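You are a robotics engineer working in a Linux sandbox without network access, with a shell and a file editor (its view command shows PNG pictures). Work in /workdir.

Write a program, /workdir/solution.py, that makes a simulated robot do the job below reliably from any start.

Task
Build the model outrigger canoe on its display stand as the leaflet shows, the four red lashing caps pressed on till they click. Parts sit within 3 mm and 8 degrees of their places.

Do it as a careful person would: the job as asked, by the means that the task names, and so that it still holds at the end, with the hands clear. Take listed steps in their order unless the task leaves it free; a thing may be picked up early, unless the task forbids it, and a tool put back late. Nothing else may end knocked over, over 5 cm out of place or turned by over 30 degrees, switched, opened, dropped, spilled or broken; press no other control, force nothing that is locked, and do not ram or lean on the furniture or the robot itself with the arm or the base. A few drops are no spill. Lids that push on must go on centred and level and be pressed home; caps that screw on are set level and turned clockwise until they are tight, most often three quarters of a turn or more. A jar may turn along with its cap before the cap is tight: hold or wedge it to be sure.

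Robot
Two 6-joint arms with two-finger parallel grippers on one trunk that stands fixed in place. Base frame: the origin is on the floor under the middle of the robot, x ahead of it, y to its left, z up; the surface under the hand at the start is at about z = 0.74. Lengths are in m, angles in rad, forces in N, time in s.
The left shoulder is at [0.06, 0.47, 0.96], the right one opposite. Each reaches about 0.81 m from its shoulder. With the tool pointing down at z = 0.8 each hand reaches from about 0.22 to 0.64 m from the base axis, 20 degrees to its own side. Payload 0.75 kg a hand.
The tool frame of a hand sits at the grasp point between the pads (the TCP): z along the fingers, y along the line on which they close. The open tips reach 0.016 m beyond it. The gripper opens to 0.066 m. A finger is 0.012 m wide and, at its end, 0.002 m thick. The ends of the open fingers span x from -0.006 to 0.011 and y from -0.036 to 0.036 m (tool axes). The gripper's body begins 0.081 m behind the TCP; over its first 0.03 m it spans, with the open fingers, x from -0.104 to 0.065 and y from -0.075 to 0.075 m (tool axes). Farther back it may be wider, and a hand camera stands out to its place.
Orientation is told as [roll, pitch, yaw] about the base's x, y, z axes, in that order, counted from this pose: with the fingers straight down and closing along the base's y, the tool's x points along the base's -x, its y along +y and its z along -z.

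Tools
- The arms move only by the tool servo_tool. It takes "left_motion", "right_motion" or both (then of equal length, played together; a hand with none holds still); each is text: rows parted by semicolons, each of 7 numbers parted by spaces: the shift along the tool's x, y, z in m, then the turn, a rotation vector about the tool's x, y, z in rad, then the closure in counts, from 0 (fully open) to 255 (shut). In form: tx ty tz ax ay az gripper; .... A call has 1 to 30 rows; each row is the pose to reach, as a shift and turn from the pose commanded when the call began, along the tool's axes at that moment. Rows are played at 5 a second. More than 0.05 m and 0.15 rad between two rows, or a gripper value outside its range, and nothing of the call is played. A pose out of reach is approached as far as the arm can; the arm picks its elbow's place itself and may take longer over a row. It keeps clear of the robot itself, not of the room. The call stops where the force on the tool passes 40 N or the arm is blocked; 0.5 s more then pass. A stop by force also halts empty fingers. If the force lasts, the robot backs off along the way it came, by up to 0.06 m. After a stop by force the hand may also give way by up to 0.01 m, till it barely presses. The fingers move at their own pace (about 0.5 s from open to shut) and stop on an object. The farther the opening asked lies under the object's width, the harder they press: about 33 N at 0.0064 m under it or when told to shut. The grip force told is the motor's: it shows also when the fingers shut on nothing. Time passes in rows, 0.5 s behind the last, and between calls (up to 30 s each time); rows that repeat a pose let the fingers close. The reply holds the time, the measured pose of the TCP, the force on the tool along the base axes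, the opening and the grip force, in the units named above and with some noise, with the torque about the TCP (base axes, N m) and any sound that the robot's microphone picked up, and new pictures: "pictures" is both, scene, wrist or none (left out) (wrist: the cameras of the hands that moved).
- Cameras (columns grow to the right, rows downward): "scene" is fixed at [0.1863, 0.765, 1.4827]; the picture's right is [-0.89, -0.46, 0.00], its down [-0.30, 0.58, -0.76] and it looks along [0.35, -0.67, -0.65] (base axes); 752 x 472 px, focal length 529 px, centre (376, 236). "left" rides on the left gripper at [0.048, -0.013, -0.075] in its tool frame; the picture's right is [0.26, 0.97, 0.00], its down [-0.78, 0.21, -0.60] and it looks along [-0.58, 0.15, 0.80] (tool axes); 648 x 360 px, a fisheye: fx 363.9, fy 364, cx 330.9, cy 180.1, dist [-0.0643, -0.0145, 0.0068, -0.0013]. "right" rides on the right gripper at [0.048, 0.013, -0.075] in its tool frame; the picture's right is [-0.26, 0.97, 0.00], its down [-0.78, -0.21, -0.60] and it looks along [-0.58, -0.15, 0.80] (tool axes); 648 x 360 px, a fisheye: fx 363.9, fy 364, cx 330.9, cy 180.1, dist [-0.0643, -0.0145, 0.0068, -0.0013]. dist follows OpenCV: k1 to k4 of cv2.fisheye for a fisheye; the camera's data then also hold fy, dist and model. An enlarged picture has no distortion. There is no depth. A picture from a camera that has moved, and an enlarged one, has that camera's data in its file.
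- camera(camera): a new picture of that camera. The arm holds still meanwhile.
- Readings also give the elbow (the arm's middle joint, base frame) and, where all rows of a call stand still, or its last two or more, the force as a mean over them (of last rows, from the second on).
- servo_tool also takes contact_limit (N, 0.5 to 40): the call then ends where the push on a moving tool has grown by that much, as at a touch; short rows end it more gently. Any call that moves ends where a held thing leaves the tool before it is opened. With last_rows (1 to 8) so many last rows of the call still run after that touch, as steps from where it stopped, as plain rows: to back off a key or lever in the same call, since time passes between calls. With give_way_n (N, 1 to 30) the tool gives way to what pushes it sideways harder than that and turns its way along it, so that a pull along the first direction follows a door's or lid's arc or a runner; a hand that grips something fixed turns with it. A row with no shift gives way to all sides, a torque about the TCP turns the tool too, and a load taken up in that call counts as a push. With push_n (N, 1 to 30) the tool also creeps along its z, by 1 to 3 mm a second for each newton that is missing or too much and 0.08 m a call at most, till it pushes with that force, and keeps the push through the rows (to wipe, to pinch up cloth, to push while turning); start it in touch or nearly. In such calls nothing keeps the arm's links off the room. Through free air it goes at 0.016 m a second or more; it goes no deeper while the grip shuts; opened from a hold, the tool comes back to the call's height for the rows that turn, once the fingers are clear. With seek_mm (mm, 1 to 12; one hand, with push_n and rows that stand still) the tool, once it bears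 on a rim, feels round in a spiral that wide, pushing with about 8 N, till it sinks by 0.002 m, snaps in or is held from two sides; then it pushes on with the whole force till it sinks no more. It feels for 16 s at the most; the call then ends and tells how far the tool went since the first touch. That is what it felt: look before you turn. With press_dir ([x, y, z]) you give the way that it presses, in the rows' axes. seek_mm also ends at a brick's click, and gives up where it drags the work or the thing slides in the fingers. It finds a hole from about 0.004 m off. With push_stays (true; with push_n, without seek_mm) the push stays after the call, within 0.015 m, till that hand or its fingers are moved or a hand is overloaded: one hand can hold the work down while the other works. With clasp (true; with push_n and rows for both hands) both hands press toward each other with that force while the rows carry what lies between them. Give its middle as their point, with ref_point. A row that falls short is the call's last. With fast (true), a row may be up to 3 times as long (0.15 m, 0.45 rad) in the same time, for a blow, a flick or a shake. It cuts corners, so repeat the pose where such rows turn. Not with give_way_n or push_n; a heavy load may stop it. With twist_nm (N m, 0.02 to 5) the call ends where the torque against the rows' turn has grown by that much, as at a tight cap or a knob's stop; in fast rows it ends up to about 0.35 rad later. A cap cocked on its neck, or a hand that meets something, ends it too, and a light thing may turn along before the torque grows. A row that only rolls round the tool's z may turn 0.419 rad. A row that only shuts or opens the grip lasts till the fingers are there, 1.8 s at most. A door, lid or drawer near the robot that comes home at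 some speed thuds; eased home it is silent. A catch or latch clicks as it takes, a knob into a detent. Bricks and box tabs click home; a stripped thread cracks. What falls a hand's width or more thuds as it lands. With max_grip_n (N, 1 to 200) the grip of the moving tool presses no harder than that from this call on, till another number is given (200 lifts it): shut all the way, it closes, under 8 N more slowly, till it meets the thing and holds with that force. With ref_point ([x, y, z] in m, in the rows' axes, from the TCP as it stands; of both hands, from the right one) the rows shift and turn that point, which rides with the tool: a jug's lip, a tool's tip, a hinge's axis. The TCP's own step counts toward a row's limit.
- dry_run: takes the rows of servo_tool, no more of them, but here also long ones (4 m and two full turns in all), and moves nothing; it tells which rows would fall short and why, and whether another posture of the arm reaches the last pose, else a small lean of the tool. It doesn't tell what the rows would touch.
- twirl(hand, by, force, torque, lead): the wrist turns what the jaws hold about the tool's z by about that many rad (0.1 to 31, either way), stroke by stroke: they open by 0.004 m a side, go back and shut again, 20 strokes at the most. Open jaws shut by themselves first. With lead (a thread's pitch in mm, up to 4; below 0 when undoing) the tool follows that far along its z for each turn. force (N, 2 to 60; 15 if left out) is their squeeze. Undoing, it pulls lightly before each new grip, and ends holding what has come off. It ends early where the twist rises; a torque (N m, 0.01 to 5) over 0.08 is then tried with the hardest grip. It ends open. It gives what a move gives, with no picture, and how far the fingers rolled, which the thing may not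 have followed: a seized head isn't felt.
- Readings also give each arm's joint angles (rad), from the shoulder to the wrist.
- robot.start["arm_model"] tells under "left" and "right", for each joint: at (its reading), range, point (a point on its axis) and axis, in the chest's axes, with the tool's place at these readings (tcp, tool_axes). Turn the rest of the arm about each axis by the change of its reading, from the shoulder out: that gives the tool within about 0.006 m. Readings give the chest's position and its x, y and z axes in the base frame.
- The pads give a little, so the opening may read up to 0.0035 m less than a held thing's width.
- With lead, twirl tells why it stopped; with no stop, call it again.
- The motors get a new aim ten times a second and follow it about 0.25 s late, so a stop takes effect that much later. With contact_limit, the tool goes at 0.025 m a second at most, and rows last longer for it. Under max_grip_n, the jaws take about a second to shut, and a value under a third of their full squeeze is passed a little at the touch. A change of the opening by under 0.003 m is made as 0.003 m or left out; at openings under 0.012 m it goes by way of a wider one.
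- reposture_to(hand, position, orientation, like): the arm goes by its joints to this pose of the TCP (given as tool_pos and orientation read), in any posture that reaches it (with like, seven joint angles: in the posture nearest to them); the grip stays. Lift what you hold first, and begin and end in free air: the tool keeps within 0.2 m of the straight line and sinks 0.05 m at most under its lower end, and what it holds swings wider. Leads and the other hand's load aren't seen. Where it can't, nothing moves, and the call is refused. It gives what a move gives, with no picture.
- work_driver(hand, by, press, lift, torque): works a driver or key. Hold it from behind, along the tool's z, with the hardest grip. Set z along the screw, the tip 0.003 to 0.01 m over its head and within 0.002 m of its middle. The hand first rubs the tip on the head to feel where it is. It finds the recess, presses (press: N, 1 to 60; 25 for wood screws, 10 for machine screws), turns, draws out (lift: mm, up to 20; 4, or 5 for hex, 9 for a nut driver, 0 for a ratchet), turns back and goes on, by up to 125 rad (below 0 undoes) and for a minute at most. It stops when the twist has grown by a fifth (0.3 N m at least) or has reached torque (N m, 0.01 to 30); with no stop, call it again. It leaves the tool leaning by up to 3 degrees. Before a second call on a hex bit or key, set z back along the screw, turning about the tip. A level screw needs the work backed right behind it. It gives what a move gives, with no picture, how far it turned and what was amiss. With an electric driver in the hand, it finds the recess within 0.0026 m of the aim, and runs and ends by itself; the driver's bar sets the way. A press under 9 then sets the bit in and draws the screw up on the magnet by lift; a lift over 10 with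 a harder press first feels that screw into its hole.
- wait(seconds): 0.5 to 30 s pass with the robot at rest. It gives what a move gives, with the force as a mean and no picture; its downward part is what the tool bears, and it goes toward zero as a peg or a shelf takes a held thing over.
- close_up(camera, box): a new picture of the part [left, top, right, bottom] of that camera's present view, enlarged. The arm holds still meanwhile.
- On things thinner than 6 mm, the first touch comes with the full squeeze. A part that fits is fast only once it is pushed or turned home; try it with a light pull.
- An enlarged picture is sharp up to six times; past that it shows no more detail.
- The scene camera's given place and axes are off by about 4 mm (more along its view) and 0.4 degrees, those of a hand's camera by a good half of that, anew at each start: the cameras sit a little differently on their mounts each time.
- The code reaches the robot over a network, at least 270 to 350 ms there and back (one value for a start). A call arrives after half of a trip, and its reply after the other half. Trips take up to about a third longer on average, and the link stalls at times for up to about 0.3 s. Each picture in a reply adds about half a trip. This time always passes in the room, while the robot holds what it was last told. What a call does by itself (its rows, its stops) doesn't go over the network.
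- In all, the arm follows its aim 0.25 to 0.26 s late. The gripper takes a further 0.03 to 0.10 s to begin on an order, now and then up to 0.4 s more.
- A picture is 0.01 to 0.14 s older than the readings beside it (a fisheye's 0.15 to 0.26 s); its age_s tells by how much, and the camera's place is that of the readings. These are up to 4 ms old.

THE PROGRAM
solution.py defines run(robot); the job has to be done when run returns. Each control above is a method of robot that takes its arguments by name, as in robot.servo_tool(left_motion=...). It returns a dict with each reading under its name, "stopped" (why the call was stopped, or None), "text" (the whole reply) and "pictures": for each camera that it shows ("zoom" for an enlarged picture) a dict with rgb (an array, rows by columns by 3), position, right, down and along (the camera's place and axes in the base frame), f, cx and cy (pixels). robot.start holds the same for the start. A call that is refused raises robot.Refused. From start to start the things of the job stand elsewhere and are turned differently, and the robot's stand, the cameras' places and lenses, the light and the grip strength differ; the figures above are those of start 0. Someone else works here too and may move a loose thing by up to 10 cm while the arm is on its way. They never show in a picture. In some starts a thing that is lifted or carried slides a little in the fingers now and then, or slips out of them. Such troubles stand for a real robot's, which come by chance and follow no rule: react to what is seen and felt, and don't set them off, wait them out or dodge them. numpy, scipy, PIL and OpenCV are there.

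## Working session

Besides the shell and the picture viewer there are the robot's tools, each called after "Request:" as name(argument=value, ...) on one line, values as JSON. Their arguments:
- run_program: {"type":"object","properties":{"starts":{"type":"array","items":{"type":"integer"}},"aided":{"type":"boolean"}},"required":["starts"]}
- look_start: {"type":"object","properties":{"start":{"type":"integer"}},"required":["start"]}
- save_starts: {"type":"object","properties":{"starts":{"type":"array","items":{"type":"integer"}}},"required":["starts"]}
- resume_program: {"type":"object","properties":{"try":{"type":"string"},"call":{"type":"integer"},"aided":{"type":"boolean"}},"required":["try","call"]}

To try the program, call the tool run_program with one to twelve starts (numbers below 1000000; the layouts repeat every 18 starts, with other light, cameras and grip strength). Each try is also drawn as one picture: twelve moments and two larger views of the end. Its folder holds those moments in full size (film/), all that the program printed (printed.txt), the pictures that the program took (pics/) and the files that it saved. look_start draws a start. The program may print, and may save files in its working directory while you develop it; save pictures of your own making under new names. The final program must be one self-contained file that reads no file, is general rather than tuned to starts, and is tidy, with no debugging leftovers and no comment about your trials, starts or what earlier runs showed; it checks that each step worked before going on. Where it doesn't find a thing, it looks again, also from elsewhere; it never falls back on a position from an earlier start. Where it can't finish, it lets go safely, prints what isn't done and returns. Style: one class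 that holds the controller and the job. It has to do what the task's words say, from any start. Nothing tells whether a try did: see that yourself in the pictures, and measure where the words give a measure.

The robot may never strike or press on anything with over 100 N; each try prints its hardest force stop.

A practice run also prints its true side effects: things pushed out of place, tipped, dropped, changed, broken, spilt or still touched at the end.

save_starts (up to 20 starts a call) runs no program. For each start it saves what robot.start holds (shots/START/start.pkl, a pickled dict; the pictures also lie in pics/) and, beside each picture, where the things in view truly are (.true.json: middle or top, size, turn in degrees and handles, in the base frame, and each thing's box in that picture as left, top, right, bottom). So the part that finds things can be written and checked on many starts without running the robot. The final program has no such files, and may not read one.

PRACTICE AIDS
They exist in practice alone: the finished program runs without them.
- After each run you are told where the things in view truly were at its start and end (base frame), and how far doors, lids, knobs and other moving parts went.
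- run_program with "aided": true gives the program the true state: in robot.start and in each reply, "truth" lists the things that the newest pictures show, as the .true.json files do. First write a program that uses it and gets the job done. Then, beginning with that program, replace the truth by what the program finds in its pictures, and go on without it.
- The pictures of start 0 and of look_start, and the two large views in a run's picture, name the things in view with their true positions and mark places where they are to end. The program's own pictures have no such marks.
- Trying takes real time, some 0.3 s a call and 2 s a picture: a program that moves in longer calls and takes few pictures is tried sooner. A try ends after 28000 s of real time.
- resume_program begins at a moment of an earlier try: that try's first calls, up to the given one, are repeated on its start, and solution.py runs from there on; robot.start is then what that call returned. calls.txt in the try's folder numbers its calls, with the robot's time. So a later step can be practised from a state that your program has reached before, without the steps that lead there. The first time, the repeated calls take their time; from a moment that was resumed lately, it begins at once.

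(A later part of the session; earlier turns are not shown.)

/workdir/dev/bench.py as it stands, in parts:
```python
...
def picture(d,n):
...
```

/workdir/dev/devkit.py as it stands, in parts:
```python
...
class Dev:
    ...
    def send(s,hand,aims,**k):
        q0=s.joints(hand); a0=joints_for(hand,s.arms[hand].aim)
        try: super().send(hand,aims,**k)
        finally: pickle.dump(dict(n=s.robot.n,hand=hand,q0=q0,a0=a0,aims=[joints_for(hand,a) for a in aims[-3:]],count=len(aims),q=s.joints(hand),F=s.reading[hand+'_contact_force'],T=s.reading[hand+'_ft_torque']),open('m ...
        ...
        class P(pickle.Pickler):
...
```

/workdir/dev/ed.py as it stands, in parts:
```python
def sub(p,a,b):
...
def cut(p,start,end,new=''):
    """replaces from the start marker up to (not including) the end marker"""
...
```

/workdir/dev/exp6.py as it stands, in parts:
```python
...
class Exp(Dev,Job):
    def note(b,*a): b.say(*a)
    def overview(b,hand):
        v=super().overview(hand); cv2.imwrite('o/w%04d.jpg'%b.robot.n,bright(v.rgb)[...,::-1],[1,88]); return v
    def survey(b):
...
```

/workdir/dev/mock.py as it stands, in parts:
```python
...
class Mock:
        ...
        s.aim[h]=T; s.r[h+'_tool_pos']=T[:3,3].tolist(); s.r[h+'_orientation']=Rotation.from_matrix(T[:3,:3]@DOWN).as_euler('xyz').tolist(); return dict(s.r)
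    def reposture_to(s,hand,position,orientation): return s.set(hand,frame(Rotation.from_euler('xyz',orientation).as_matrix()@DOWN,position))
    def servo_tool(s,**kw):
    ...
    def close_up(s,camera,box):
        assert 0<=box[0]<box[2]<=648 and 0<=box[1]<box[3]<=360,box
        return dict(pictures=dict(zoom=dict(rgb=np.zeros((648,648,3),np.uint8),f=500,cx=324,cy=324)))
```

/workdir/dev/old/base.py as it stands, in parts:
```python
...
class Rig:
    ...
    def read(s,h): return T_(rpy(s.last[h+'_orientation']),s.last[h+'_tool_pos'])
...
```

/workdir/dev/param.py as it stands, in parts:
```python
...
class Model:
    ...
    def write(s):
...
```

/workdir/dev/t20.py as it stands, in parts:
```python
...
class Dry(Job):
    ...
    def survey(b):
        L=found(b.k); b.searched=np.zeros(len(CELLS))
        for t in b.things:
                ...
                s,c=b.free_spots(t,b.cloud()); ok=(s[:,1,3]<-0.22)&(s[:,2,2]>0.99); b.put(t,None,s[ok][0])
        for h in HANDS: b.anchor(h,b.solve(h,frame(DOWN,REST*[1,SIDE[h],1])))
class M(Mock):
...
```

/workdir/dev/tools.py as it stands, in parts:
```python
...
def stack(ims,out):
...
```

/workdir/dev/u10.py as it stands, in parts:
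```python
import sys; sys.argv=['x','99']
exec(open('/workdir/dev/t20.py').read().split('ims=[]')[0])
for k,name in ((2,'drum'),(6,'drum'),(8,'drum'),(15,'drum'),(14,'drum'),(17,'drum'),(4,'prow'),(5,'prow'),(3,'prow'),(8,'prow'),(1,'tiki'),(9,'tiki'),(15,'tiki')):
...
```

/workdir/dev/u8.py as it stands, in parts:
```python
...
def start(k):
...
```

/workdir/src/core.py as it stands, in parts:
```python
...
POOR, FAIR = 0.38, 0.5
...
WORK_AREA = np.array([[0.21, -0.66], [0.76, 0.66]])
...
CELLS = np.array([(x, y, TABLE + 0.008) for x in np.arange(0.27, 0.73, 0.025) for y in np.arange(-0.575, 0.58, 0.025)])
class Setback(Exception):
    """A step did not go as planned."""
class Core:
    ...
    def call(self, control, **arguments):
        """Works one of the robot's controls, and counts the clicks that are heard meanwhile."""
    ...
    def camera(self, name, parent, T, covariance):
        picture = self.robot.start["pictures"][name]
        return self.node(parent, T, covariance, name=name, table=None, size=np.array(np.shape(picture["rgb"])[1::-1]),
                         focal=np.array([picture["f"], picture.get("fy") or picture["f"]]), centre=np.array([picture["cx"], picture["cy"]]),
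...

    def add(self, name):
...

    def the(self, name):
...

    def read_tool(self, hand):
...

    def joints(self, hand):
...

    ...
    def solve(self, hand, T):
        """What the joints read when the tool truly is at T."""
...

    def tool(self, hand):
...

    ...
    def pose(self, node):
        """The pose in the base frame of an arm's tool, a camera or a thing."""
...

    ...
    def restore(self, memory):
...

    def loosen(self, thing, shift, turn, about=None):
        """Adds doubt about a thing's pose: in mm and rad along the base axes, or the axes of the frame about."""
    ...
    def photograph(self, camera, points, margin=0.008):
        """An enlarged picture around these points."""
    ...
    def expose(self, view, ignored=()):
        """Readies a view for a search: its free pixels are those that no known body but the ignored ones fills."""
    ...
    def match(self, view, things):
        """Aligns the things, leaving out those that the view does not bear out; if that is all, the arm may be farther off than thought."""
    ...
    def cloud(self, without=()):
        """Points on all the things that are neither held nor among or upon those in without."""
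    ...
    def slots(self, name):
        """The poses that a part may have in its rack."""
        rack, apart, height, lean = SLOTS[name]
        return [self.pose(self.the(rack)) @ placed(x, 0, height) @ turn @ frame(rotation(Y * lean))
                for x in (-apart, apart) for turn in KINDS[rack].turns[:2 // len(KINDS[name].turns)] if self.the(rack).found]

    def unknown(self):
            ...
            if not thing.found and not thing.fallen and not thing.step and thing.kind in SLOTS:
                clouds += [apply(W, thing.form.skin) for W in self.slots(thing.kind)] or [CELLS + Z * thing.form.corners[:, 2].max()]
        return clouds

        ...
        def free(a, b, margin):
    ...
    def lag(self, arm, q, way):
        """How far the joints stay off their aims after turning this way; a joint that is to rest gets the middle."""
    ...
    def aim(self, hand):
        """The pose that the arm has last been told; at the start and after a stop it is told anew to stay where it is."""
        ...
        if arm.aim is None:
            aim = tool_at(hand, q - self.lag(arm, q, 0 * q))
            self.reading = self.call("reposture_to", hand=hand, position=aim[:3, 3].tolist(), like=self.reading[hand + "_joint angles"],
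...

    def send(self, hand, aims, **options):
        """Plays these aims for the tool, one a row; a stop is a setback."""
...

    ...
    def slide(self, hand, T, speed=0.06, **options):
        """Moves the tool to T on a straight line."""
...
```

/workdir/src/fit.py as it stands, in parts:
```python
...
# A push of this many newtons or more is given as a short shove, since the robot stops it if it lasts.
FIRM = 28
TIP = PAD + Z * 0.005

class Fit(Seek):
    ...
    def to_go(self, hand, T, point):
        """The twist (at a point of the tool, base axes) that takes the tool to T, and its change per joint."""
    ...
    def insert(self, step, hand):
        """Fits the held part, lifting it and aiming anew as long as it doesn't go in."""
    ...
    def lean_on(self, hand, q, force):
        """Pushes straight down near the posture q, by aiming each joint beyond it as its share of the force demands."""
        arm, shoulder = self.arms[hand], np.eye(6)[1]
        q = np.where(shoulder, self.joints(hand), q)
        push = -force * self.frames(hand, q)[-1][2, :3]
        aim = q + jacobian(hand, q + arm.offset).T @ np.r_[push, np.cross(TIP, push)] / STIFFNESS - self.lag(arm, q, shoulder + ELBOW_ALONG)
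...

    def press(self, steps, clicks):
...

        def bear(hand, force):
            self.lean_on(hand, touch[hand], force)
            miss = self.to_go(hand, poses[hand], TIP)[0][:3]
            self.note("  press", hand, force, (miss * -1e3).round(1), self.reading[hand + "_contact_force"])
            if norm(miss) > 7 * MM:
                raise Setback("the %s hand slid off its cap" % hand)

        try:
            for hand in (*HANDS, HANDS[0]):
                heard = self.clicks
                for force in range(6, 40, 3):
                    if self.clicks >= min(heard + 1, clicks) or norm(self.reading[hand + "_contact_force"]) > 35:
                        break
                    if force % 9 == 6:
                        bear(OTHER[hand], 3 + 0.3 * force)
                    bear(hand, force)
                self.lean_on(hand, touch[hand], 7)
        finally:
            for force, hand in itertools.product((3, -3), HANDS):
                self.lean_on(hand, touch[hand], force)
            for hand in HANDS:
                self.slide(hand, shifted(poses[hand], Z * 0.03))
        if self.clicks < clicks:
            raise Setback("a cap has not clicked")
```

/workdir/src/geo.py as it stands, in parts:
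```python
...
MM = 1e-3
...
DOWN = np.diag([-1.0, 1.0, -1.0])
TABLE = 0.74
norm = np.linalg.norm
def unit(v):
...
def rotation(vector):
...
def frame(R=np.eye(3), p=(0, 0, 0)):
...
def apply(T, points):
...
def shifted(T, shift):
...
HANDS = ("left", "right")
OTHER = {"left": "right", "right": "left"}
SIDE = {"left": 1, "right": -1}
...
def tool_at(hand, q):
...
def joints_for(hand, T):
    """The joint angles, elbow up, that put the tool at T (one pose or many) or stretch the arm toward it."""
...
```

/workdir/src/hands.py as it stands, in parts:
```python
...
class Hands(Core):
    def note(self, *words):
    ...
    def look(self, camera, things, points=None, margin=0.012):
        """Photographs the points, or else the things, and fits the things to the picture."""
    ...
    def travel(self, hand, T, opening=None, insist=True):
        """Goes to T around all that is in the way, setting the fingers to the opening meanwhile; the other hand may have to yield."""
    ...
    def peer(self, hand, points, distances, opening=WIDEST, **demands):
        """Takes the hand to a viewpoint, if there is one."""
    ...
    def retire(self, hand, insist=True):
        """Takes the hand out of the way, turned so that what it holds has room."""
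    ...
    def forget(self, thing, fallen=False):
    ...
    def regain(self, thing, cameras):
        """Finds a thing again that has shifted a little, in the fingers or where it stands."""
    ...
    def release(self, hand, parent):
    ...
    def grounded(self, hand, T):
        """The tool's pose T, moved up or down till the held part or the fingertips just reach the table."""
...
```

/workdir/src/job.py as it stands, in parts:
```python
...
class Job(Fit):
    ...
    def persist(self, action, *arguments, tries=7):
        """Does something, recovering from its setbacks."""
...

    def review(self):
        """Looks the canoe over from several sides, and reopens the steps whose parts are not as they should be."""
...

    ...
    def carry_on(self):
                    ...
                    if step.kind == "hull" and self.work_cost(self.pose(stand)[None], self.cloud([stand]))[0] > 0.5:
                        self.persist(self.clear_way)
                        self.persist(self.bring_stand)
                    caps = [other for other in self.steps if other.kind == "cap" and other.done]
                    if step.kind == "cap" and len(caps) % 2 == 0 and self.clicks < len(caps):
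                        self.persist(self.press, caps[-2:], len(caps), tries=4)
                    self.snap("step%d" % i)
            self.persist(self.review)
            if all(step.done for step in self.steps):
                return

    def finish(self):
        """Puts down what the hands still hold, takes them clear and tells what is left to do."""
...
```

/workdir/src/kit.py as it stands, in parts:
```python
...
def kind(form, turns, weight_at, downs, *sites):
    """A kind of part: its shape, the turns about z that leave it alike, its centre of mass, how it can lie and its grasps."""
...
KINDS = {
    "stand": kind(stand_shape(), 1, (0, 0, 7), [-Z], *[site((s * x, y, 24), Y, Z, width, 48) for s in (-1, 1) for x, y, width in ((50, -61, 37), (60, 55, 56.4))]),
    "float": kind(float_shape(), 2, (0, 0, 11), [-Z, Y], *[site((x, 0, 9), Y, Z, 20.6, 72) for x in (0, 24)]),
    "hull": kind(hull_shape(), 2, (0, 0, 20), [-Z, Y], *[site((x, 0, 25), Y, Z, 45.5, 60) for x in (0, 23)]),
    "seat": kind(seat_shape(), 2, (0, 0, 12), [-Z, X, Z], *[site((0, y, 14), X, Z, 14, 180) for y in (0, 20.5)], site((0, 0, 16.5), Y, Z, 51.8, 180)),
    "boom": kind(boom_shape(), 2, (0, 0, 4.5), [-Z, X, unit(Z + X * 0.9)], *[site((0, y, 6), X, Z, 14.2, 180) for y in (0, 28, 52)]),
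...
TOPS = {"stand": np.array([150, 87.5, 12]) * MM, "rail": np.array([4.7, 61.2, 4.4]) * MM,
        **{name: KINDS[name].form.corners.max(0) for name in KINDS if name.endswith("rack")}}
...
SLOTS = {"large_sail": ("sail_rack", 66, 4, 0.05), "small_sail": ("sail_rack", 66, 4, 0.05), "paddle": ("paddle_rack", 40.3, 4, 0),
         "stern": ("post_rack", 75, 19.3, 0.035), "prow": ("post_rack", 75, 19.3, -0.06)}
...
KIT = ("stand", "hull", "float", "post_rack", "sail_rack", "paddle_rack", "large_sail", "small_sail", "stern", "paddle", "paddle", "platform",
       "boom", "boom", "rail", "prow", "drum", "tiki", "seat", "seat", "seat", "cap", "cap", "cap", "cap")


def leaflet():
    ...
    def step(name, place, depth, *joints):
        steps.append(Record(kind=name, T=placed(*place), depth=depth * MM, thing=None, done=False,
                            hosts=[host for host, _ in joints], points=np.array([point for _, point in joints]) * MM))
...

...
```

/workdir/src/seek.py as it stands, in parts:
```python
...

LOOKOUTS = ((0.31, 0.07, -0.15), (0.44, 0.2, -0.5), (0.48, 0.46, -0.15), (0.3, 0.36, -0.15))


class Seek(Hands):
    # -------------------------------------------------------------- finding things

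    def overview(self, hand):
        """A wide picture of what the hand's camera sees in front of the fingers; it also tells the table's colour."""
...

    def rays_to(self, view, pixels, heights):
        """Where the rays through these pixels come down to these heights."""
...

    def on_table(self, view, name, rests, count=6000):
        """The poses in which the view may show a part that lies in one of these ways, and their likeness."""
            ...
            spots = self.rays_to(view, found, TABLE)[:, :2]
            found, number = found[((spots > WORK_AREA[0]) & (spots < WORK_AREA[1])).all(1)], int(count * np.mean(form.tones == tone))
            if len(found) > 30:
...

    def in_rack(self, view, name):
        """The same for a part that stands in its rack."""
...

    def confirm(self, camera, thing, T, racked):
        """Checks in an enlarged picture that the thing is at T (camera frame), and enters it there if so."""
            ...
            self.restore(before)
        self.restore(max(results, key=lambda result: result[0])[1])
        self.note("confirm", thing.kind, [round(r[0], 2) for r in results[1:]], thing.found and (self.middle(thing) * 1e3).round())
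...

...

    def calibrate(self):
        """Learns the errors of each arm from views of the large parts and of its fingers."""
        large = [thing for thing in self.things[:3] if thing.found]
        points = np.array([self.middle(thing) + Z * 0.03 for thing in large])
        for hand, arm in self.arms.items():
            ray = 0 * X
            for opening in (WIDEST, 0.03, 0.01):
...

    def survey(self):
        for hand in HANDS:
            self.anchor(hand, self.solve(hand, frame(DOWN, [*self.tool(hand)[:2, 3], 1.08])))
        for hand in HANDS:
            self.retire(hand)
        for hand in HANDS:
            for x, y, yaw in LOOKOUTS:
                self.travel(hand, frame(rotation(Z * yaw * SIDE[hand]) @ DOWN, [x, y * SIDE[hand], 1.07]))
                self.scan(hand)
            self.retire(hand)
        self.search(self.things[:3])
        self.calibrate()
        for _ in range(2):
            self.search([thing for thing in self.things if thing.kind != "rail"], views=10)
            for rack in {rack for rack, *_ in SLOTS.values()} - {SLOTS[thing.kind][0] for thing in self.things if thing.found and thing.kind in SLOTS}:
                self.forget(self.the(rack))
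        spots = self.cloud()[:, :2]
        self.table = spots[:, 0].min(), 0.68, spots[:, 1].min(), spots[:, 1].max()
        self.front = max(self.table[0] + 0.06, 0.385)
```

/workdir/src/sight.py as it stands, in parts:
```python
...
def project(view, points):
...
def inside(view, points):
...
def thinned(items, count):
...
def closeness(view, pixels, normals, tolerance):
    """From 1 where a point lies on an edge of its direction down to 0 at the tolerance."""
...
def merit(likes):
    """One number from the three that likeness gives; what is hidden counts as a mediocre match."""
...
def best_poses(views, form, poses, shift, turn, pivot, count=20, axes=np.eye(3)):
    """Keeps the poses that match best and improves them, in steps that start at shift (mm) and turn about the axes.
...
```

```bash
cd /workdir; cat dev/ed.py; cat dev/bench.py | head -40; python - <<'E'
import sys; sys.path.insert(0,'dev')
from ed import *
cut('src/seek.py','    def overview(self, hand):','    def rays_to(','''    def overview(self, camera, points=None):
        """A wide picture around the points, or of what lies ahead of a hand's fingers; it also tells the table's colour."""
        ahead = apply(self.pose(camera), unit(np.array([0, -0.25, 1])))
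        view = self.expose(self.photograph(camera, ahead, 0.57) if points is None else self.photograph(camera, points, 0.09))
        pixels = np.argwhere(view.free[::8, ::8])[:, ::-1] * 8
        spots = self.rays_to(view, pixels, TABLE)[:, :2]
        x, y = pixels[((spots > self.area[0] + [0.02, 0.1]) & (spots < self.area[1] - 0.08)).all(1)].T
        if len(x) > 100 or not camera.colours:
            camera.colours.append(np.median(view.image[y, x] if len(x) else view.image[view.free], 0))
            camera.table = np.median(camera.colours, 0)
            view.table = camera.table + np.clip(camera.colours[-1] - camera.table, -DRIFT, DRIFT)
        return view

    def find_edge(self):
        """Finds the table's front edge: the farthest long line across the scene camera's picture."""
        xs, slopes, ys = np.arange(0.15, 0.43, 0.002), np.linspace(-0.03, 0.03, 13), np.linspace(-0.5, 0.5, 100)
        lines = np.stack(np.broadcast_arrays(xs[:, None, None] + slopes[:, None] * ys, ys, TABLE), -1)
        view = self.expose(self.photograph(self.scene, lines[[0, -1], 0].reshape(-1, 3)))
        pixels = project(view, lines @ view.back[:3, :3].T + view.back[:3, 3])
        x, y = np.moveaxis(np.clip(pixels + 0.5, 0, view.size - 1).astype(int), -1, 0)
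        near = closeness(view, pixels, np.gradient(pixels, axis=2)[..., ::-1] * [-1, 1], 2.5)
        support = ((near * view.free[y, x]).sum(2) / (view.free[y, x].sum(2) + 10)).max(1)
        self.area[0, 0] = xs[support > 0.55].max(initial=self.area[0, 0])
        self.note("edge", self.area[0, 0], [(round(x, 3), round(s, 2)) for x, s in zip(xs.tolist(), support.tolist()) if s > 0.4])

''')
sub('src/seek.py','((spots > WORK_AREA[0]) & (spots < WORK_AREA[1])).all(1)], int','((spots > self.area[0]) & (spots < self.area[1])).all(1)], int')
sub('src/seek.py','''LOOKOUTS = ((0.31, 0.07, -0.15), (0.44, 0.2, -0.5), (0.48, 0.46, -0.15), (0.3, 0.36, -0.15))
''','''LOOKOUTS = ((0.31, 0.07, -0.15), (0.44, 0.2, -0.5), (0.48, 0.46, -0.15), (0.3, 0.36, -0.15))
# How far the table's brightness and colour may differ between one camera's pictures.
DRIFT = np.array([0.3, 0.08, 0.08])
''')
cut('src/seek.py','        rack, apart, height, lean = SLOTS[name]\n        if not self.the(rack).found:','    def confirm(','''        poses = np.array(self.slots(name))
        self.expose(view, [thing for thing in self.things if thing.kind.endswith("rack")])
        return list(zip(*best_poses([view], KINDS[name].form, poses, 2.5, 0.05, 0 * Z))) if len(poses) else []

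''')
cut('src/seek.py','        self.restore(max(results, key=lambda result: result[0])[1])','    def calibrate(','''        score, memory = max(results, key=lambda result: result[0])
        self.restore(memory)
        if thing.found and KINDS[thing.kind].grasps and (score < 0.68 or camera is self.scene):
            thing.glimpse = unit(self.middle(thing) - self.pose(camera)[:3, 3])
        self.note("confirm", camera.name, thing.kind, [round(r[0], 2) for r in results[1:]], thing.found and (self.middle(thing) * 1e3).round())
        return thing.found

    def still_there(self, camera, thing):
        return not self.look(camera, [thing])[0] < FAIR or self.regain(thing, [camera])

    def scan(self, view):
        """Forgets the loose things that a view doesn't show at their places, and finds those that are missing."""
        known = [thing for thing in self.things if thing.found and thing.parent is None and inside(view, apply(view.back, self.middle(thing)))]
        self.note("known", view.camera.name, self.match(view, known[:5]))
        for thing in known:
            if KINDS[thing.kind].grasps and thing.step is None and view.camera is not self.scene:
                beneath = [other for other in known if other is thing or not KINDS[other.kind].grasps]
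                like = best_poses([self.expose(view, beneath)], thing.form, self.pose(thing)[None], 1.5, 0.02, thing.form.centre, 1)[1][0]
                if like[2] > 0.7 and merit(like) < 0.5 and not self.still_there(view.camera, thing):
                    self.forget(thing)
                if merit(like) < 0.6 and like[2] >= 0.7: self.note("  weak", thing.kind, like, thing.found)
        cells = apply(view.back, CELLS)
        x, y = np.clip(project(view, cells), 0, view.size - 1).astype(int).T
        room = cv2.distanceTransform(self.expose(view).free.astype(np.uint8), cv2.DIST_L2, 3)[y, x] * cells[:, 2] / view.f
        self.searched += (np.clip(room / 0.025, 0, 1) * np.minimum(0.3 / norm(cells, axis=1), 1)) ** 2
        for name in dict.fromkeys(thing.kind for thing in self.things if not thing.found):
            spec, missing = KINDS[name], [thing for thing in self.things if thing.kind == name and not thing.found]
            fallen = any(thing.fallen for thing in missing)
            options = [(T, like, True) for T, like in self.in_rack(view, name)] if name in SLOTS else []
            if fallen or name == "prow" or name not in SLOTS:
                self.expose(view, [thing for thing in self.things if thing.kind in TOPS and (fallen or name in ("prow", "platform"))])
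                options += [(T, like, False) for T, like in self.on_table(view, name, spec.rests if fallen or name == "prow" else spec.rests[:1])]
            options, tried, most = [(view.back @ T, like, racked) for T, like, racked in options], [], len(missing) + 2
            for T, like, racked in sorted(options, key=lambda option: -merit(option[1])):
                middle = apply(T, spec.form.centre)
                if missing and len(tried) < most and merit(like) > 0.57 and like[1] > 0.45 and like[2] > 0.7 - 0.15 * racked and all(
                        norm(np.cross(middle, ray)) > 0.009 + 0.2 * spec.form.radius for ray in tried):
                    tried.append(unit(middle))
                    self.note("  try", name, like)
                    if self.confirm(view.camera, missing[0], T, racked):
                        missing.pop(0)

    def visit(self, points, distances, **demands):
        """Takes the nearer free hand to look at the points; gives its camera if that could be done."""
        nearer = HANDS[int(points[:, 1].mean() < 0)]
        hand = OTHER[nearer] if self.arms[nearer].load else nearer
        with contextlib.suppress(Setback):
            self.retire(OTHER[hand])
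            return self.peer(hand, points, distances, **demands) and self.arms[hand].camera

    def all_found(self, wanted):
        """Tells whether these things are found, after a second look from another side at all that has only been glimpsed."""
        for thing in self.things:
            ray, thing.glimpse = thing.glimpse, None
            if thing.found and ray is not None:
                points = apply(self.pose(thing), thinned(thing.form.skin, 12))
                camera = self.visit(points, np.add((0.17, 0.32), thing.form.radius), across=[ray, 0.5 * Z], without=[thing])
                self.loosen(thing, [1.5, 1.5, 0.5], 0.02)
                if camera and not self.still_there(camera, thing):
                    thing.found = thing.lingers = False
                self.note("recheck", thing.kind, bool(camera), thing.found)
        return all(thing.found for thing in wanted)

    def examine(self, points, wanted, across):
        """Looks for the wanted things around the points: with the scene camera, then with a hand's from across these ways."""
        self.note("examine", (points.mean(0) * 1e3).round(), [thing.kind for thing in wanted if not thing.found])
        self.scan(self.overview(self.scene, points))
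        camera = not self.all_found(wanted) and self.visit(points, (0.28, 0.44), across=across)
        if camera:
            self.scan(self.overview(camera))

    def search(self, wanted, near=None, views=20):
        """Looks till the wanted things are found: in their racks, near a point, and where it has looked least."""
        for thing in wanted:
            if thing.kind in SLOTS and not self.all_found([thing]) and self.slots(thing.kind):
                points = np.concatenate([apply(W, thinned(thing.form.skin, 8)) for W in self.slots(thing.kind)])
                self.examine(points, [thing], [0.6 * Z, 0.7 * self.pose(self.the(SLOTS[thing.kind][0]))[:3, 0]])
        interest = 0.03 + (0 if near is None else np.exp(-0.5 * (norm((CELLS - near)[:, :2], axis=1) / 0.08) ** 2))
        interest, around = interest * (CELLS[:, 0] > self.area[0, 0] + 0.02), norm(CELLS[:, None] - CELLS, axis=2) < 0.07
        for i in range(views):
            if self.all_found(wanted):
                return
            weights = interest * 0.1**self.searched * np.clip(cKDTree(self.cloud()[:, :2]).query(CELLS[:, :2])[0] / 0.02, 0.3, 1)
            patch = np.nonzero(around[np.argmax(around @ weights)])[0]
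            self.searched[patch] += 0.4
            self.examine(CELLS[patch[np.argsort(-weights[patch])[:8]]], wanted, [0.6 * rotation(Z * i) @ X, 0.6 * (Z if i % 2 else rotation(Z * i) @ Y)])

    def find_again(self, thing):
        """Looks for a thing that has been moved or has fallen, first around the place where it last was."""
        self.searched[:] = 0
        self.search([thing], thing.seen_at, 7)
        if not self.all_found([thing]):
            thing.fallen, self.searched[:] = True, 0
            self.search([thing], thing.seen_at)
        if not self.all_found([thing]):
            raise Setback("found no %s" % thing.kind)

''')
s=open('src/seek.py').read()
s=s[:s.index('    def survey(self):')]+'''    def survey(self):
        for hand in HANDS:
            self.travel(hand, frame(DOWN, [*self.tool(hand)[:2, 3], 1.08]))
        for hand in HANDS:
            self.retire(hand)
        self.find_edge()
        for hand in HANDS:
            for x, y, yaw in LOOKOUTS:
                self.travel(hand, frame(rotation(Z * yaw * SIDE[hand]) @ DOWN, [x, y * SIDE[hand], 1.07]))
                self.scan(self.overview(self.arms[hand].camera))
            self.retire(hand)
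        self.search(self.things[:LARGE], views=10)
        self.calibrate()
        for _ in range(2):
            for rack in {rack for rack, *_ in SLOTS.values()} - {SLOTS[thing.kind][0] for thing in self.things if thing.found and thing.kind in SLOTS}:
                self.forget(self.the(rack))
            self.search([thing for thing in self.things if thing.kind != "rail"], views=8)
        spots = self.cloud()[:, :2]
        self.table = min(spots[:, 0].min(), self.area[0, 0] + 0.04), 0.68, spots[:, 1].min(), spots[:, 1].max()
        self.front = max(self.table[0] + 0.06, 0.385)
'''
open('src/seek.py','w').write(s)
sub('src/core.py','name=name, table=None,','name=name, colours=[], table=None,')
sub('src/core.py','''or [CELLS + Z * thing.form.corners[:, 2].max()]''','''or [CELLS + Z * thing.form.corners[:, 2].max()] * (not self.steps[0].done)''')
sub('src/kit.py','''"cap", "cap", "cap", "cap")
''','''"cap", "cap", "cap", "cap")
LARGE = KIT.index("stern")
''')
E
head -20 src/geo.py; cat dev/aid.py | head -50
```

```text
def sub(p,a,b):
    p='/workdir/'+p; s=open(p).read(); assert s.count(a)==1,(p,s.count(a),a); open(p,'w').write(s.replace(a,b))
def cut(p,start,end,new=''):
    """replaces from the start marker up to (not including) the end marker"""
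    p='/workdir/'+p; s=open(p).read(); assert s.count(start)==1,(p,s.count(start),start); i=s.index(start); j=s.index(end,i+1) if end else len(s); open(p,'w').write(s[:i]+new+s[j:])
"""recorded survey views with calibrated camera poses"""
from devkit import *
from job import *
import glob,types
from PIL import Image
def load(d,name='step0'):
    b=Job.__new__(Job); b.robot=types.SimpleNamespace(n=0)
    class U(pickle.Unpickler):
        def persistent_load(p,k): return KINDS[k].form
    f=glob.glob(d+'/snap_%s_*.pkl'%name)[0]; vars(b).update(U(open(f,'rb')).load()); b.n=int(f.split('_')[-1][:-4]); return b
def picture(d,n):
    calls=[int(l.split()[0]) for l in open(d+'/calls.txt') if 'close_up' in l]; fs=sorted(glob.glob(d+'/pics/*_zoom.json'),key=lambda f:int(f.split('/')[-1].split('_')[0]))
    f=fs[calls.index(n)]; j=json.load(open(f)); j['rgb']=np.array(Image.open(f[:-4]+'png').convert('RGB')); return j
def set_tool(b,hand,T):
    b.reading[hand+'_tool_pos']=T[:3,3]; b.reading[hand+'_orientation']=Rotation.from_matrix(T[:3,:3]@DOWN).as_euler('xyz'); b.reading[hand+'_grip_width']=0.066
def views(d,b):
    calls={int(l.split()[0]):l for l in open(d+'/calls.txt') if l.split() and l.split()[0].isdigit()}
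    ms=pickle.load; f=open(d+'/moves.pkl','rb'); moves=[]
    try:
        while 1: moves.append(pickle.load(f))
    except EOFError: pass
    for w in sorted(glob.glob(d+'/o/w*.jpg')):
        n=int(w[-8:-4])
        if n>b.n: break
        last={m['hand']:m for m in moves if m['n']<n}; hand=[m for m in moves if m['n']<n][-1]['hand']
        for h,m in last.items(): set_tool(b,h,tool_at(h,m['q']))
        v=make_view(picture(d,n)); v.camera=b.arms[hand].camera; v.n=n
        b.expose(v,b.things)
        pixels = np.argwhere(v.free[::8, ::8])[:, ::-1] * 8; spots = b.rays_to(v, pixels, TABLE)[:, :2]
        x, y = pixels[((spots > WORK_AREA[0] + 0.1) & (spots < WORK_AREA[1] - 0.08)).all(1)].T
        v.table=np.median(v.image[y,x],0) if len(x)>100 else v.camera.table
        yield v
if __name__=='__main__':
    out=[]
    for d in sorted(glob.glob('/workdir/runs/03[67]_*')):
        if not glob.glob(d+'/snap_step0*'): continue
        b=load(d); k=int(d.split('start')[1])
        things=[(t.kind,b.pose(t),1) for t in b.things if t.found]
        things+=[(n,W,4) for n,W in layout(k,lambda n:KINDS[n].form) if n=='prow' and not b.the('prow').found]
        for v in views(d,b):
import itertools
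import math
from types import SimpleNamespace as Record

import cv2
import numpy as np
from scipy.spatial import ConvexHull, cKDTree
from scipy.spatial.transform import Rotation

# ------------------------------------------------------------------ geometry

MM = 1e-3
X, Y, Z = np.eye(3)
DOWN = np.diag([-1.0, 1.0, -1.0])
TABLE = 0.74
norm = np.linalg.norm


def unit(v):
    return v / np.maximum(norm(v, axis=-1, keepdims=True), 1e-12)
import sys; sys.path.insert(0,'/workdir/src')
from core import *
import shapes,json,pickle,time
np.set_printoptions(precision=3,suppress=True,linewidth=170)
NAMES={'canoe display stand':'stand','canoe hull':'hull','outrigger float':'float','outrigger boom':'boom','canoe seat':'seat','bamboo platform':'platform','tiki figure':'tiki','little drum':'drum','carved prow':'prow','tall stern post':'stern','paddle':'paddle','large beige sail':'large_sail','small red sail':'small_sail','red lashing cap':'cap'}
def truth(s):
    d={}
    for c in('scene','left','right'):
        for t in json.load(open(f'/workdir/shots/{s%18}/pics/000_{c}.true.json'))['things']: d[(t['name'],tuple(t['centre']))]=t
    return list(d.values())
def layout(s,forms):
    """(name, pose) from the saved truth"""
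    out=[]
    for t in truth(s):
        n=NAMES.get(t['name'])
        if not n: continue
        R=rotation(Z*np.radians(t['yaw']))
        if n=='prow' and t['tilt']>60: R=R@rotation(X*np.pi/2)
        elif n in('prow',): R=R@rotation(-Y*np.radians(t['tilt']))
        elif n in('stern','large_sail','small_sail'): R=R@rotation(Y*np.radians(t['tilt']))
        T=frame(R,np.array(t['centre'])-R@forms(n).centre)
        if t['foot_top_z'][0]<0.7405 and n!='prow' and t['tilt']==0: T[2,3]=TABLE
        out.append((n,T))
        if n=='large_sail':
            x,y=t['centre'][0]*1e3,t['centre'][1]*1e3+7; z=740; a=-np.pi/2
            out+=[('sail_rack',placed(x,y-20,z,a)),('post_rack',placed(x-100,y-40,z,a)),('paddle_rack',placed(x-175,y-40,z,a))]
            if not any('red sail' in u['name'] for u in truth(s)): out.append(('small_sail',placed(x,y-82,743,a)@frame(rotation(Y*0.05))))
    return out
class Tap:
    """logs replies"""
    def __init__(s,robot): s.r=robot; s.start=robot.start; s.Refused=robot.Refused; s.n=0; s.t={}
    def __getattr__(s,name):
        f=getattr(s.r,name)
        def call(**kw):
            t=time.time(); r=f(**kw); s.n+=1; s.hear(name,r); s.t[name]=s.t.get(name,0)+time.time()-t; s.last=r; return r
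        return call
    def hear(s,name,r):
        usual=('t','text','pictures','stopped','truth','chest position','chest axes','stops so far','arm_model')
        odd={k:v for k,v in r.items() if k not in usual and not k.startswith(('left_','right_')) and 'joints allow' not in k and 'of its own' not in k}
        if r.get('stopped'): odd['stopped']=r['stopped']
        if odd: print('   !!',s.n,name,str(odd)[:300],file=open('log.txt','a'))
```

```bash
cd /workdir; python - <<'E'
import sys; sys.path.insert(0,'dev')
from ed import *
sub('src/geo.py','import itertools\n','import contextlib\nimport itertools\n')
sub('src/seek.py','self.travel(hand, frame(DOWN, [*self.tool(hand)[:2, 3], 1.08]))','self.slide(hand, frame(DOWN, [*self.tool(hand)[:2, 3], 1.08]), 0.15)')
cut('src/seek.py','''        for _ in range(2):
            for rack in''','        spots = self.cloud()','''        wanted = [thing for thing in self.things if thing.kind != "rail"]
        self.search(wanted, views=8)
        for rack in {rack for rack, *_ in SLOTS.values()} - {SLOTS[thing.kind][0] for thing in self.things if thing.found and thing.kind in SLOTS}:
            self.forget(self.the(rack))
        self.search(wanted, views=8)
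''')
sub('src/fit.py','''        q = np.where(shoulder, self.joints(hand), q)
''','''        q = np.where(shoulder, np.maximum(self.joints(hand), q), q)
''')
sub('src/fit.py','''FIRM = 28
''','''FIRM = 26
PUSHES = (6, 9, 12, 15, 18, 21, 24, 28, 32, 37, 42, 48)
''')
cut('src/fit.py','        def bear(hand, force):',None,'''        def bear(hand, force):
            heard = self.clicks
            with contextlib.suppress(Setback):
                self.lean_on(hand, touch[hand], force)
            steps[hand].clicked |= self.clicks > heard
            miss = self.to_go(hand, poses[hand], TIP)[0][:3]
            self.note("  press", hand, force, (miss * -1e3).round(1), self.reading[hand + "_contact_force"])
            if norm([*miss[:2], max(miss[2], 0)]) > 7 * MM:
                raise Setback("the %s hand slid off its cap" % hand)

        try:
            for hand in sorted(HANDS, key=lambda hand: steps[hand].clicked) * 2:
                heard = self.clicks
                for i, force in enumerate(PUSHES):
                    if self.clicks < min(heard + 1, clicks):
                        if i % 3 == 0 or force > FIRM:
                            bear(OTHER[hand], 3 + 0.3 * min(force, 36))
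                        bear(hand, force)
                    if force > FIRM and self.clicks == heard < clicks or force == PUSHES[-1]:
                        bear(hand, 7)
        finally:
            for force, hand in itertools.product((3, -3), HANDS):
                self.lean_on(hand, touch[hand], force)
            for hand in HANDS:
                self.slide(hand, shifted(poses[hand], Z * 0.03))
        if self.clicks < clicks:
            raise Setback("a cap has not clicked")
''')
sub('src/kit.py','thing=None, done=False,','thing=None, done=False, clicked=False,')
E
grep -n "def " src/geo.py src/body.py; sed -n 1,72p src/body.py | grep -n "STIFF\|LAG\|JITTER\|CLOSURES\|WIDEST\|PAD =" ; grep -n "STIFF\|^LAG\|^JITTER\|^CLOSURES\|^WIDEST\|^PAD\|^WOBBLE\|^STRETCHED" src/*.py
```

```text
src/geo.py:20:def unit(v):
src/geo.py:24:def rotation(vector):
src/geo.py:28:def swing(a, b):
src/geo.py:34:def frame(R=np.eye(3), p=(0, 0, 0)):
src/geo.py:40:def placed(x=0, y=0, z=0, yaw=0):
src/geo.py:45:def inverse(T):
src/geo.py:49:def apply(T, points):
src/geo.py:53:def shifted(T, shift):
src/geo.py:59:def twist(d):
src/geo.py:64:def untwist(T):
src/geo.py:68:def adjoint(T):
src/geo.py:76:def between(A, B, share):
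src/geo.py:81:def angle(A, B):
src/geo.py:86:def heading(T):
src/geo.py:90:def spread(shift, turn):
src/geo.py:107:def links(hand, q):
src/geo.py:117:def tool_at(hand, q):
src/geo.py:121:def jacobian(hand, q):
src/geo.py:128:def joints_for(hand, T):
src/geo.py:143:def leeway(q):
src/geo.py:148:def legs(a, b):
src/body.py:17:def gripper_body(hand):
src/body.py:32:def gripper_gap(hand, points, opening):
src/body.py:42:def gripper_points(hand, opening, step=1):
src/body.py:47:def tip_height(T, opening):
src/body.py:53:def headroom(T, corners):
src/body.py:59:def spread_for(width):
src/body.py:64:def raised(T, width):
src/body.py:69:def skewed(T, width, askew):
6:PAD = np.array([3.5, 0, 11]) * MM
7:WIDEST = 0.066
8:CLOSURES = ([0, 0.0099, 0.019, 0.035, 0.05, WIDEST], [255, 220, 180, 120, 60, 0])
9:STIFFNESS = np.array([43, 265, 227, 10.4, 37, 10.4])
12:LAG = np.array([[3.8, 52, 11.5, 2.6, 4.7, 4.5], [-3.1, 2.5, -1, -3.6, -5.2, -3.2]]) * 1e-3
14:JITTER = np.array([1.3, 2.5, 2.5, 2.2, 2.8, 2.5]) * 1e-3
61:    return np.minimum(WIDEST, width + 13 * MM)
src/body.py:6:PAD = np.array([3.5, 0, 11]) * MM
src/body.py:7:WIDEST = 0.066
src/body.py:8:CLOSURES = ([0, 0.0099, 0.019, 0.035, 0.05, WIDEST], [255, 220, 180, 120, 60, 0])
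src/body.py:9:STIFFNESS = np.array([43, 265, 227, 10.4, 37, 10.4])
src/body.py:10:WOBBLE = np.array([1.5, 2, 2, 3, 3, 3]) * 1e-3
src/body.py:12:LAG = np.array([[3.8, 52, 11.5, 2.6, 4.7, 4.5], [-3.1, 2.5, -1, -3.6, -5.2, -3.2]]) * 1e-3
src/body.py:14:JITTER = np.array([1.3, 2.5, 2.5, 2.2, 2.8, 2.5]) * 1e-3
src/fit.py:262:        aim = q + jacobian(hand, q + arm.offset).T @ np.r_[push, np.cross(TIP, push)] / STIFFNESS - self.lag(arm, q, shoulder + ELBOW_ALONG)
src/geo.py:104:STRETCHED = 0.92
```

```bash
cd /workdir; python - <<'E'
import sys; sys.path.insert(0,'dev')
from ed import *
cut('src/fit.py','            for hand in sorted(HANDS, key=lambda hand: steps[hand].clicked) * 2:','        finally:\n            for force, hand','''            for again, hand in itertools.product((False, True), HANDS):
                for i, force in enumerate(PUSHES):
                    if self.clicks >= clicks or steps[hand].clicked and not again:
                        break
                    if i % 3 == 0 or force > FIRM:
                        bear(OTHER[hand], 3 + 0.3 * min(force, 36))
                    bear(hand, force)
                    if force > FIRM or steps[hand].clicked and not again:
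                        bear(hand, 7)
''')
cut('src/core.py','''            aim = tool_at(hand, q - self.lag(arm, q, 0 * q))''','    def send(','''            arm.aim, aim = self.read_tool(hand), tool_at(hand, q - self.lag(arm, q, 0 * q))
            with contextlib.suppress(Setback):
                self.reading = self.call("reposture_to", hand=hand, position=aim[:3, 3].tolist(), like=self.reading[hand + "_joint angles"],
                                         orientation=Rotation.from_matrix(aim[:3, :3] @ DOWN).as_euler("xyz").tolist())
                arm.aim = self.read_tool(hand) if self.reading["stopped"] else aim
        return arm.aim

''')
sub('src/job.py','''                        self.persist(self.press, caps[-2:], len(caps), tries=4)
''','''                        self.try_to(self.press, caps[-2:], self.clicks + sum(not cap.clicked for cap in caps[-2:]), tries=4)
''')
sub('src/job.py','''                    if step.kind == "cap" and len(caps) % 2 == 0 and self.clicks < len(caps):
''','''                    if step.kind == "cap" and len(caps) % 2 == 0 and not all(cap.clicked for cap in caps[-2:]):
''')
sub('src/job.py','''                        self.persist(self.clear_way)
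                        self.persist(self.bring_stand)
''','''                        self.try_to(self.clear_way, tries=3)
                        self.try_to(self.bring_stand, tries=3)
''')
sub('src/job.py','''    def review(self):''','''    def try_to(self, action, *arguments, tries):
        """The same for something that the rest of the job does not depend on."""
        try:
            self.persist(action, *arguments, tries=tries)
        except Setback as setback:
            print(setback)

    def review(self):''')
sub('src/job.py','            self.persist(self.review)\n','            self.try_to(self.review, tries=3)\n')
cut('src/job.py','    def finish(self):',None,'''    def let_down(self, hand):
        """Lowers what a hand holds till it bears on something, and lets go of it there."""
        with contextlib.suppress(Setback):
            self.slide(hand, self.grounded(hand, self.tool(hand)), learn=False, contact_limit=8)
        self.release(hand, None)

    def finish(self):
        """Puts down what the hands still hold, takes them clear and tells what is left to do."""
        for hand, arm in self.arms.items():
            for action in (self.set_aside, self.set_aside, self.let_down, self.retire, self.retire):
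                if arm.load or action == self.retire:
                    with contextlib.suppress(Setback):
                        action(hand)
        undone = [step.kind for step in self.steps if not step.done] + ["click of a cap"] * max(0, 4 - self.clicks)
        print("Not done: " + ", ".join(undone) if undone else "The canoe is built.")
''')
sub('dev/mock.py','def reposture_to(s,hand,position,orientation)','def reposture_to(s,hand,position,orientation,like=None)')
sub('dev/mock.py',"assert 0<=box[0]<box[2]<=648 and 0<=box[1]<box[3]<=360,box","assert 0<=box[0]<box[2]<=(752 if camera=='scene' else 648) and 0<=box[1]<box[3]<=(472 if camera=='scene' else 360),box")
sub('dev/t20.py',"for h in HANDS: b.anchor(h,b.solve(h,frame(DOWN,REST*[1,SIDE[h],1])))","for h in HANDS: b.slide(h,frame(DOWN,REST*[1,SIDE[h],1]))")
sub('dev/devkit.py',"a0=joints_for(hand,s.arms[hand].aim)","a0=joints_for(hand,s.aim(hand))")
sub('dev/exp6.py','''    def overview(b,hand):
        v=super().overview(hand);''','''    def overview(b,*a):
        v=super().overview(*a);''')
E
cat > dev/t25.py <<'E'
"""offline: the survey on the start pictures (smoke test)"""
import os; os.chdir('/tmp')
from mock import *
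from job import *
class M(Mock):
    def close_up(s,camera,box):
        super().close_up(camera,box); P=dict(s.start['pictures']['scene']); im=np.array(P['rgb'])[box[1]:box[3],box[0]:box[2]]; k=752/max(im.shape)
        P.update(rgb=cv2.resize(im,None,fx=k,fy=k,interpolation=cv2.INTER_CUBIC),f=P['f']*k,cx=(P['cx']-box[0])*k,cy=(P['cy']-box[1])*k)
        if camera!='scene': P['rgb']=np.full((648,648,3),120,np.uint8); P.update(f=500,cx=324,cy=324)
        return dict(pictures=dict(zoom=P))
class D(Job):
    def note(b,*a): print(*a)
for k in map(int,sys.argv[1].split(',')):
    b=D(M(k))
    if len(sys.argv)>2: b.survey()
    else: b.find_edge()
E
cd dev; export OMP_NUM_THREADS=1 OPENBLAS_NUM_THREADS=1; python t25.py 0,1,2,3,4,5,6,7,8,9,10,11,12,13,14,15,16,17 | cut -c1-200; timeout 500 python t25.py 3 v 2>&1 | tail -40 | cut -c1-150
```

```text
edge 0.30800000000000016 [(0.182, 0.48), (0.184, 0.67), (0.186, 0.43), (0.296, 0.42), (0.298, 0.51), (0.3, 0.63), (0.302, 0.72), (0.304, 0.67), (0.306, 0.64), (0.308, 0.57), (0.31, 0.49), (0.312, 0.43
edge 0.3540000000000002 [(0.216, 0.49), (0.218, 0.79), (0.22, 0.58), (0.222, 0.42), (0.338, 0.5), (0.34, 0.44), (0.344, 0.44), (0.346, 0.46), (0.348, 0.4), (0.35, 0.48), (0.352, 0.85), (0.354, 0.7), (
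edge 0.30600000000000016 [(0.182, 0.43), (0.184, 0.55), (0.186, 0.65), (0.188, 0.69), (0.19, 0.54), (0.3, 0.49), (0.302, 0.51), (0.304, 0.56), (0.306, 0.58), (0.308, 0.47)]
edge 0.30200000000000016 [(0.18, 0.54), (0.182, 0.77), (0.184, 0.62), (0.186, 0.43), (0.294, 0.42), (0.296, 0.59), (0.298, 0.65), (0.3, 0.64), (0.302, 0.56)]
edge 0.24400000000000008 [(0.162, 0.53), (0.164, 0.64), (0.166, 0.67), (0.168, 0.61), (0.24, 0.4), (0.242, 0.58), (0.244, 0.71), (0.246, 0.41)]
edge 0.30400000000000016 [(0.164, 0.43), (0.166, 0.55), (0.168, 0.66), (0.17, 0.7), (0.172, 0.62), (0.174, 0.67), (0.176, 0.64), (0.178, 0.5), (0.296, 0.44), (0.298, 0.61), (0.3, 0.7), (0.302, 0.74), 
edge 0.21 [(0.202, 0.46), (0.204, 0.74), (0.206, 0.83), (0.208, 0.51), (0.318, 0.41)]
edge 0.2540000000000001 [(0.176, 0.53), (0.178, 0.79), (0.248, 0.56), (0.25, 0.72), (0.252, 0.75), (0.254, 0.6)]
edge 0.30000000000000016 [(0.15, 0.46), (0.152, 0.65), (0.154, 0.78), (0.156, 0.56), (0.158, 0.59), (0.16, 0.58), (0.162, 0.55), (0.164, 0.47), (0.166, 0.56), (0.168, 0.68), (0.17, 0.64), (0.172, 0.5)
edge 0.3460000000000002 [(0.18, 0.46), (0.182, 0.5), (0.184, 0.54), (0.186, 0.5), (0.188, 0.51), (0.19, 0.55), (0.192, 0.55), (0.194, 0.49), (0.196, 0.45), (0.336, 0.52), (0.338, 0.4), (0.344, 0.74), 
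edge 0.2620000000000001 [(0.182, 0.62), (0.184, 0.71), (0.186, 0.81), (0.188, 0.44), (0.26, 0.43), (0.262, 0.62)]
edge 0.2580000000000001 [(0.172, 0.42), (0.174, 0.51), (0.176, 0.82), (0.178, 0.82), (0.18, 0.75), (0.182, 0.75), (0.184, 0.56), (0.186, 0.44), (0.252, 0.41), (0.254, 0.52), (0.256, 0.62), (0.258, 0.7
edge 0.24600000000000008 [(0.216, 0.42), (0.218, 0.49), (0.22, 0.64), (0.222, 0.77), (0.224, 0.66), (0.226, 0.59), (0.228, 0.64), (0.23, 0.63), (0.232, 0.55), (0.234, 0.46), (0.236, 0.46), (0.238, 0.4
edge 0.24800000000000008 [(0.17, 0.42), (0.172, 0.49), (0.174, 0.64), (0.176, 0.62), (0.178, 0.51), (0.18, 0.42), (0.242, 0.43), (0.244, 0.56), (0.246, 0.68), (0.248, 0.76), (0.25, 0.43)]
edge 0.21 [(0.156, 0.78), (0.158, 0.63), (0.168, 0.45), (0.17, 0.75), (0.172, 0.53), (0.252, 0.51)]
edge 0.24200000000000008 [(0.184, 0.73), (0.186, 0.72), (0.232, 0.46), (0.234, 0.73), (0.236, 0.68), (0.238, 0.7), (0.24, 0.86), (0.242, 0.67)]
edge 0.24800000000000008 [(0.184, 0.43), (0.186, 0.43), (0.188, 0.44), (0.19, 0.41), (0.194, 0.4), (0.196, 0.44), (0.198, 0.45), (0.2, 0.43), (0.236, 0.46), (0.238, 0.6), (0.24, 0.68), (0.242, 0.72), 
edge 0.2560000000000001 [(0.182, 0.58), (0.184, 0.53), (0.186, 0.49), (0.188, 0.51), (0.19, 0.74), (0.192, 0.52), (0.194, 0.47), (0.196, 0.41), (0.248, 0.44), (0.25, 0.64), (0.252, 0.65), (0.254, 0.72
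confirm scene seat [np.float64(0.28)] False
  try seat [0.436 0.791 1.   ]
confirm scene seat [np.float64(0.33)] False
known left []
examine [436. 219. 748.] ['stand', 'hull', 'float', 'post_rack', 'sail_rack', 'paddle_rack', 'large_sail', 'small_sail']
known scene []
known left []
examine [ 354. -484.  748.] ['stand', 'hull', 'float', 'post_rack', 'sail_rack', 'paddle_rack', 'large_sail', 'small_sail']
known scene []
known right []
examine [ 679. -328.  748.] ['stand', 'hull', 'float', 'post_rack', 'sail_rack', 'paddle_rack', 'large_sail', 'small_sail']
known scene []
  try boom [0.368 0.887 1.   ]
confirm scene boom [np.float64(0.35)] False
  try seat [0.45  0.905 0.938]
confirm scene seat [np.float64(0.5)] False
known right []
examine [ 711. -128.  748.] ['stand', 'hull', 'float', 'post_rack', 'sail_rack', 'paddle_rack', 'large_sail', 'small_sail']
known scene []
  try seat [0.567 0.822 1.   ]
confirm scene seat [np.float64(0.5)] False
Traceback (most recent call last):
  File "/workdir/dev/t25.py", line 15, in <module>
    if len(sys.argv)>2: b.survey()
                        ~~~~~~~~^^
  File "/workdir/src/seek.py", line 209, in survey
    self.calibrate()
    ~~~~~~~~~~~~~~^^
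  File "/workdir/src/seek.py", line 191, in calibrate
    if self.peer(hand, points, (0.24, 0.33), across=[ray], opening=opening):
       ~~~~~~~~~^^^^^^^^^^^^^^^^^^^^^^^^^^^^^^^^^^^^^^^^^^^^^^^^^^^^^^^^^^^
  File "/workdir/src/hands.py", line 65, in peer
    T = self.viewpoint(hand, points, distances, **demands)
  File "/workdir/src/hands.py", line 27, in viewpoint
    if unit(apply(inverse(here), centre)) @ unit([0, -0.2, 1]) > 0.9 and distances[0] * 0.8 < norm(here[:3, 3] - centre) < distances[1] * 1.1:
            ~~~~~^^^^^^^^^^^^^^^^^^^^^^^
  File "/workdir/src/geo.py", line 50, in apply
    return points @ T[:3, :3].T + T[:3, 3]
           ~~~~~~~^~~~~~~~~~~~~
ValueError: matmul: Input operand 0 does not have enough dimensions (has 0, gufunc core with signature (n?,k),(k,m?)->(n?,m?) requires 1)
```

```bash
cd /workdir; python - <<'E'
import sys; sys.path.insert(0,'dev')
from ed import *
sub('src/seek.py','''        large = [thing for thing in self.things[:3] if thing.found]
''','''        large = [thing for thing in self.things[:3] if thing.found]
        if not large:
            raise Setback("found no stand")
''')
sub('src/seek.py','[(round(x, 3), round(s, 2)) for x, s in zip(xs.tolist(), support.tolist()) if s > 0.4]','[(round(x, 3), round(s, 2)) for x, s in zip(xs.tolist(), support.tolist()) if s > 0.4][-6:]')
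E
cd dev; export OMP_NUM_THREADS=1 OPENBLAS_NUM_THREADS=1; (timeout 560 python t20.py 0,4 > /tmp/a.txt 2>&1 &) ; timeout 560 python t20.py 10,12 2>&1 | cut -c1-600; sleep 5; cat /tmp/a.txt | cut -c1-600
```

```text
10 47s sim 1004 [385.  26.] -90 undone 0 park cap|boom 2.76 H|prow 5.50 H|prow 3.09 H|stern 3.27 H|small_sail 3.87 H
12 48s sim 1057 [385. -28.] -90 undone 0 park seat|prow 5.76 H|prow 3.51 H|stern 3.36 H|paddle 3.77 H|small_sail 3.87 H
0 45s sim 1029 [397.  21.] -90 undone 0 seat 3.08 R|boom 2.78 H|prow 5.31 H|prow 3.14 H|stern 3.34 H|small_sail 4.47 H
4 34s sim 787 [385.   7.] -89 undone 5 park cap|park boom|boom 2.69 H|prow 5.42 H|prow 3.06 H|SETBACK found no stern
```

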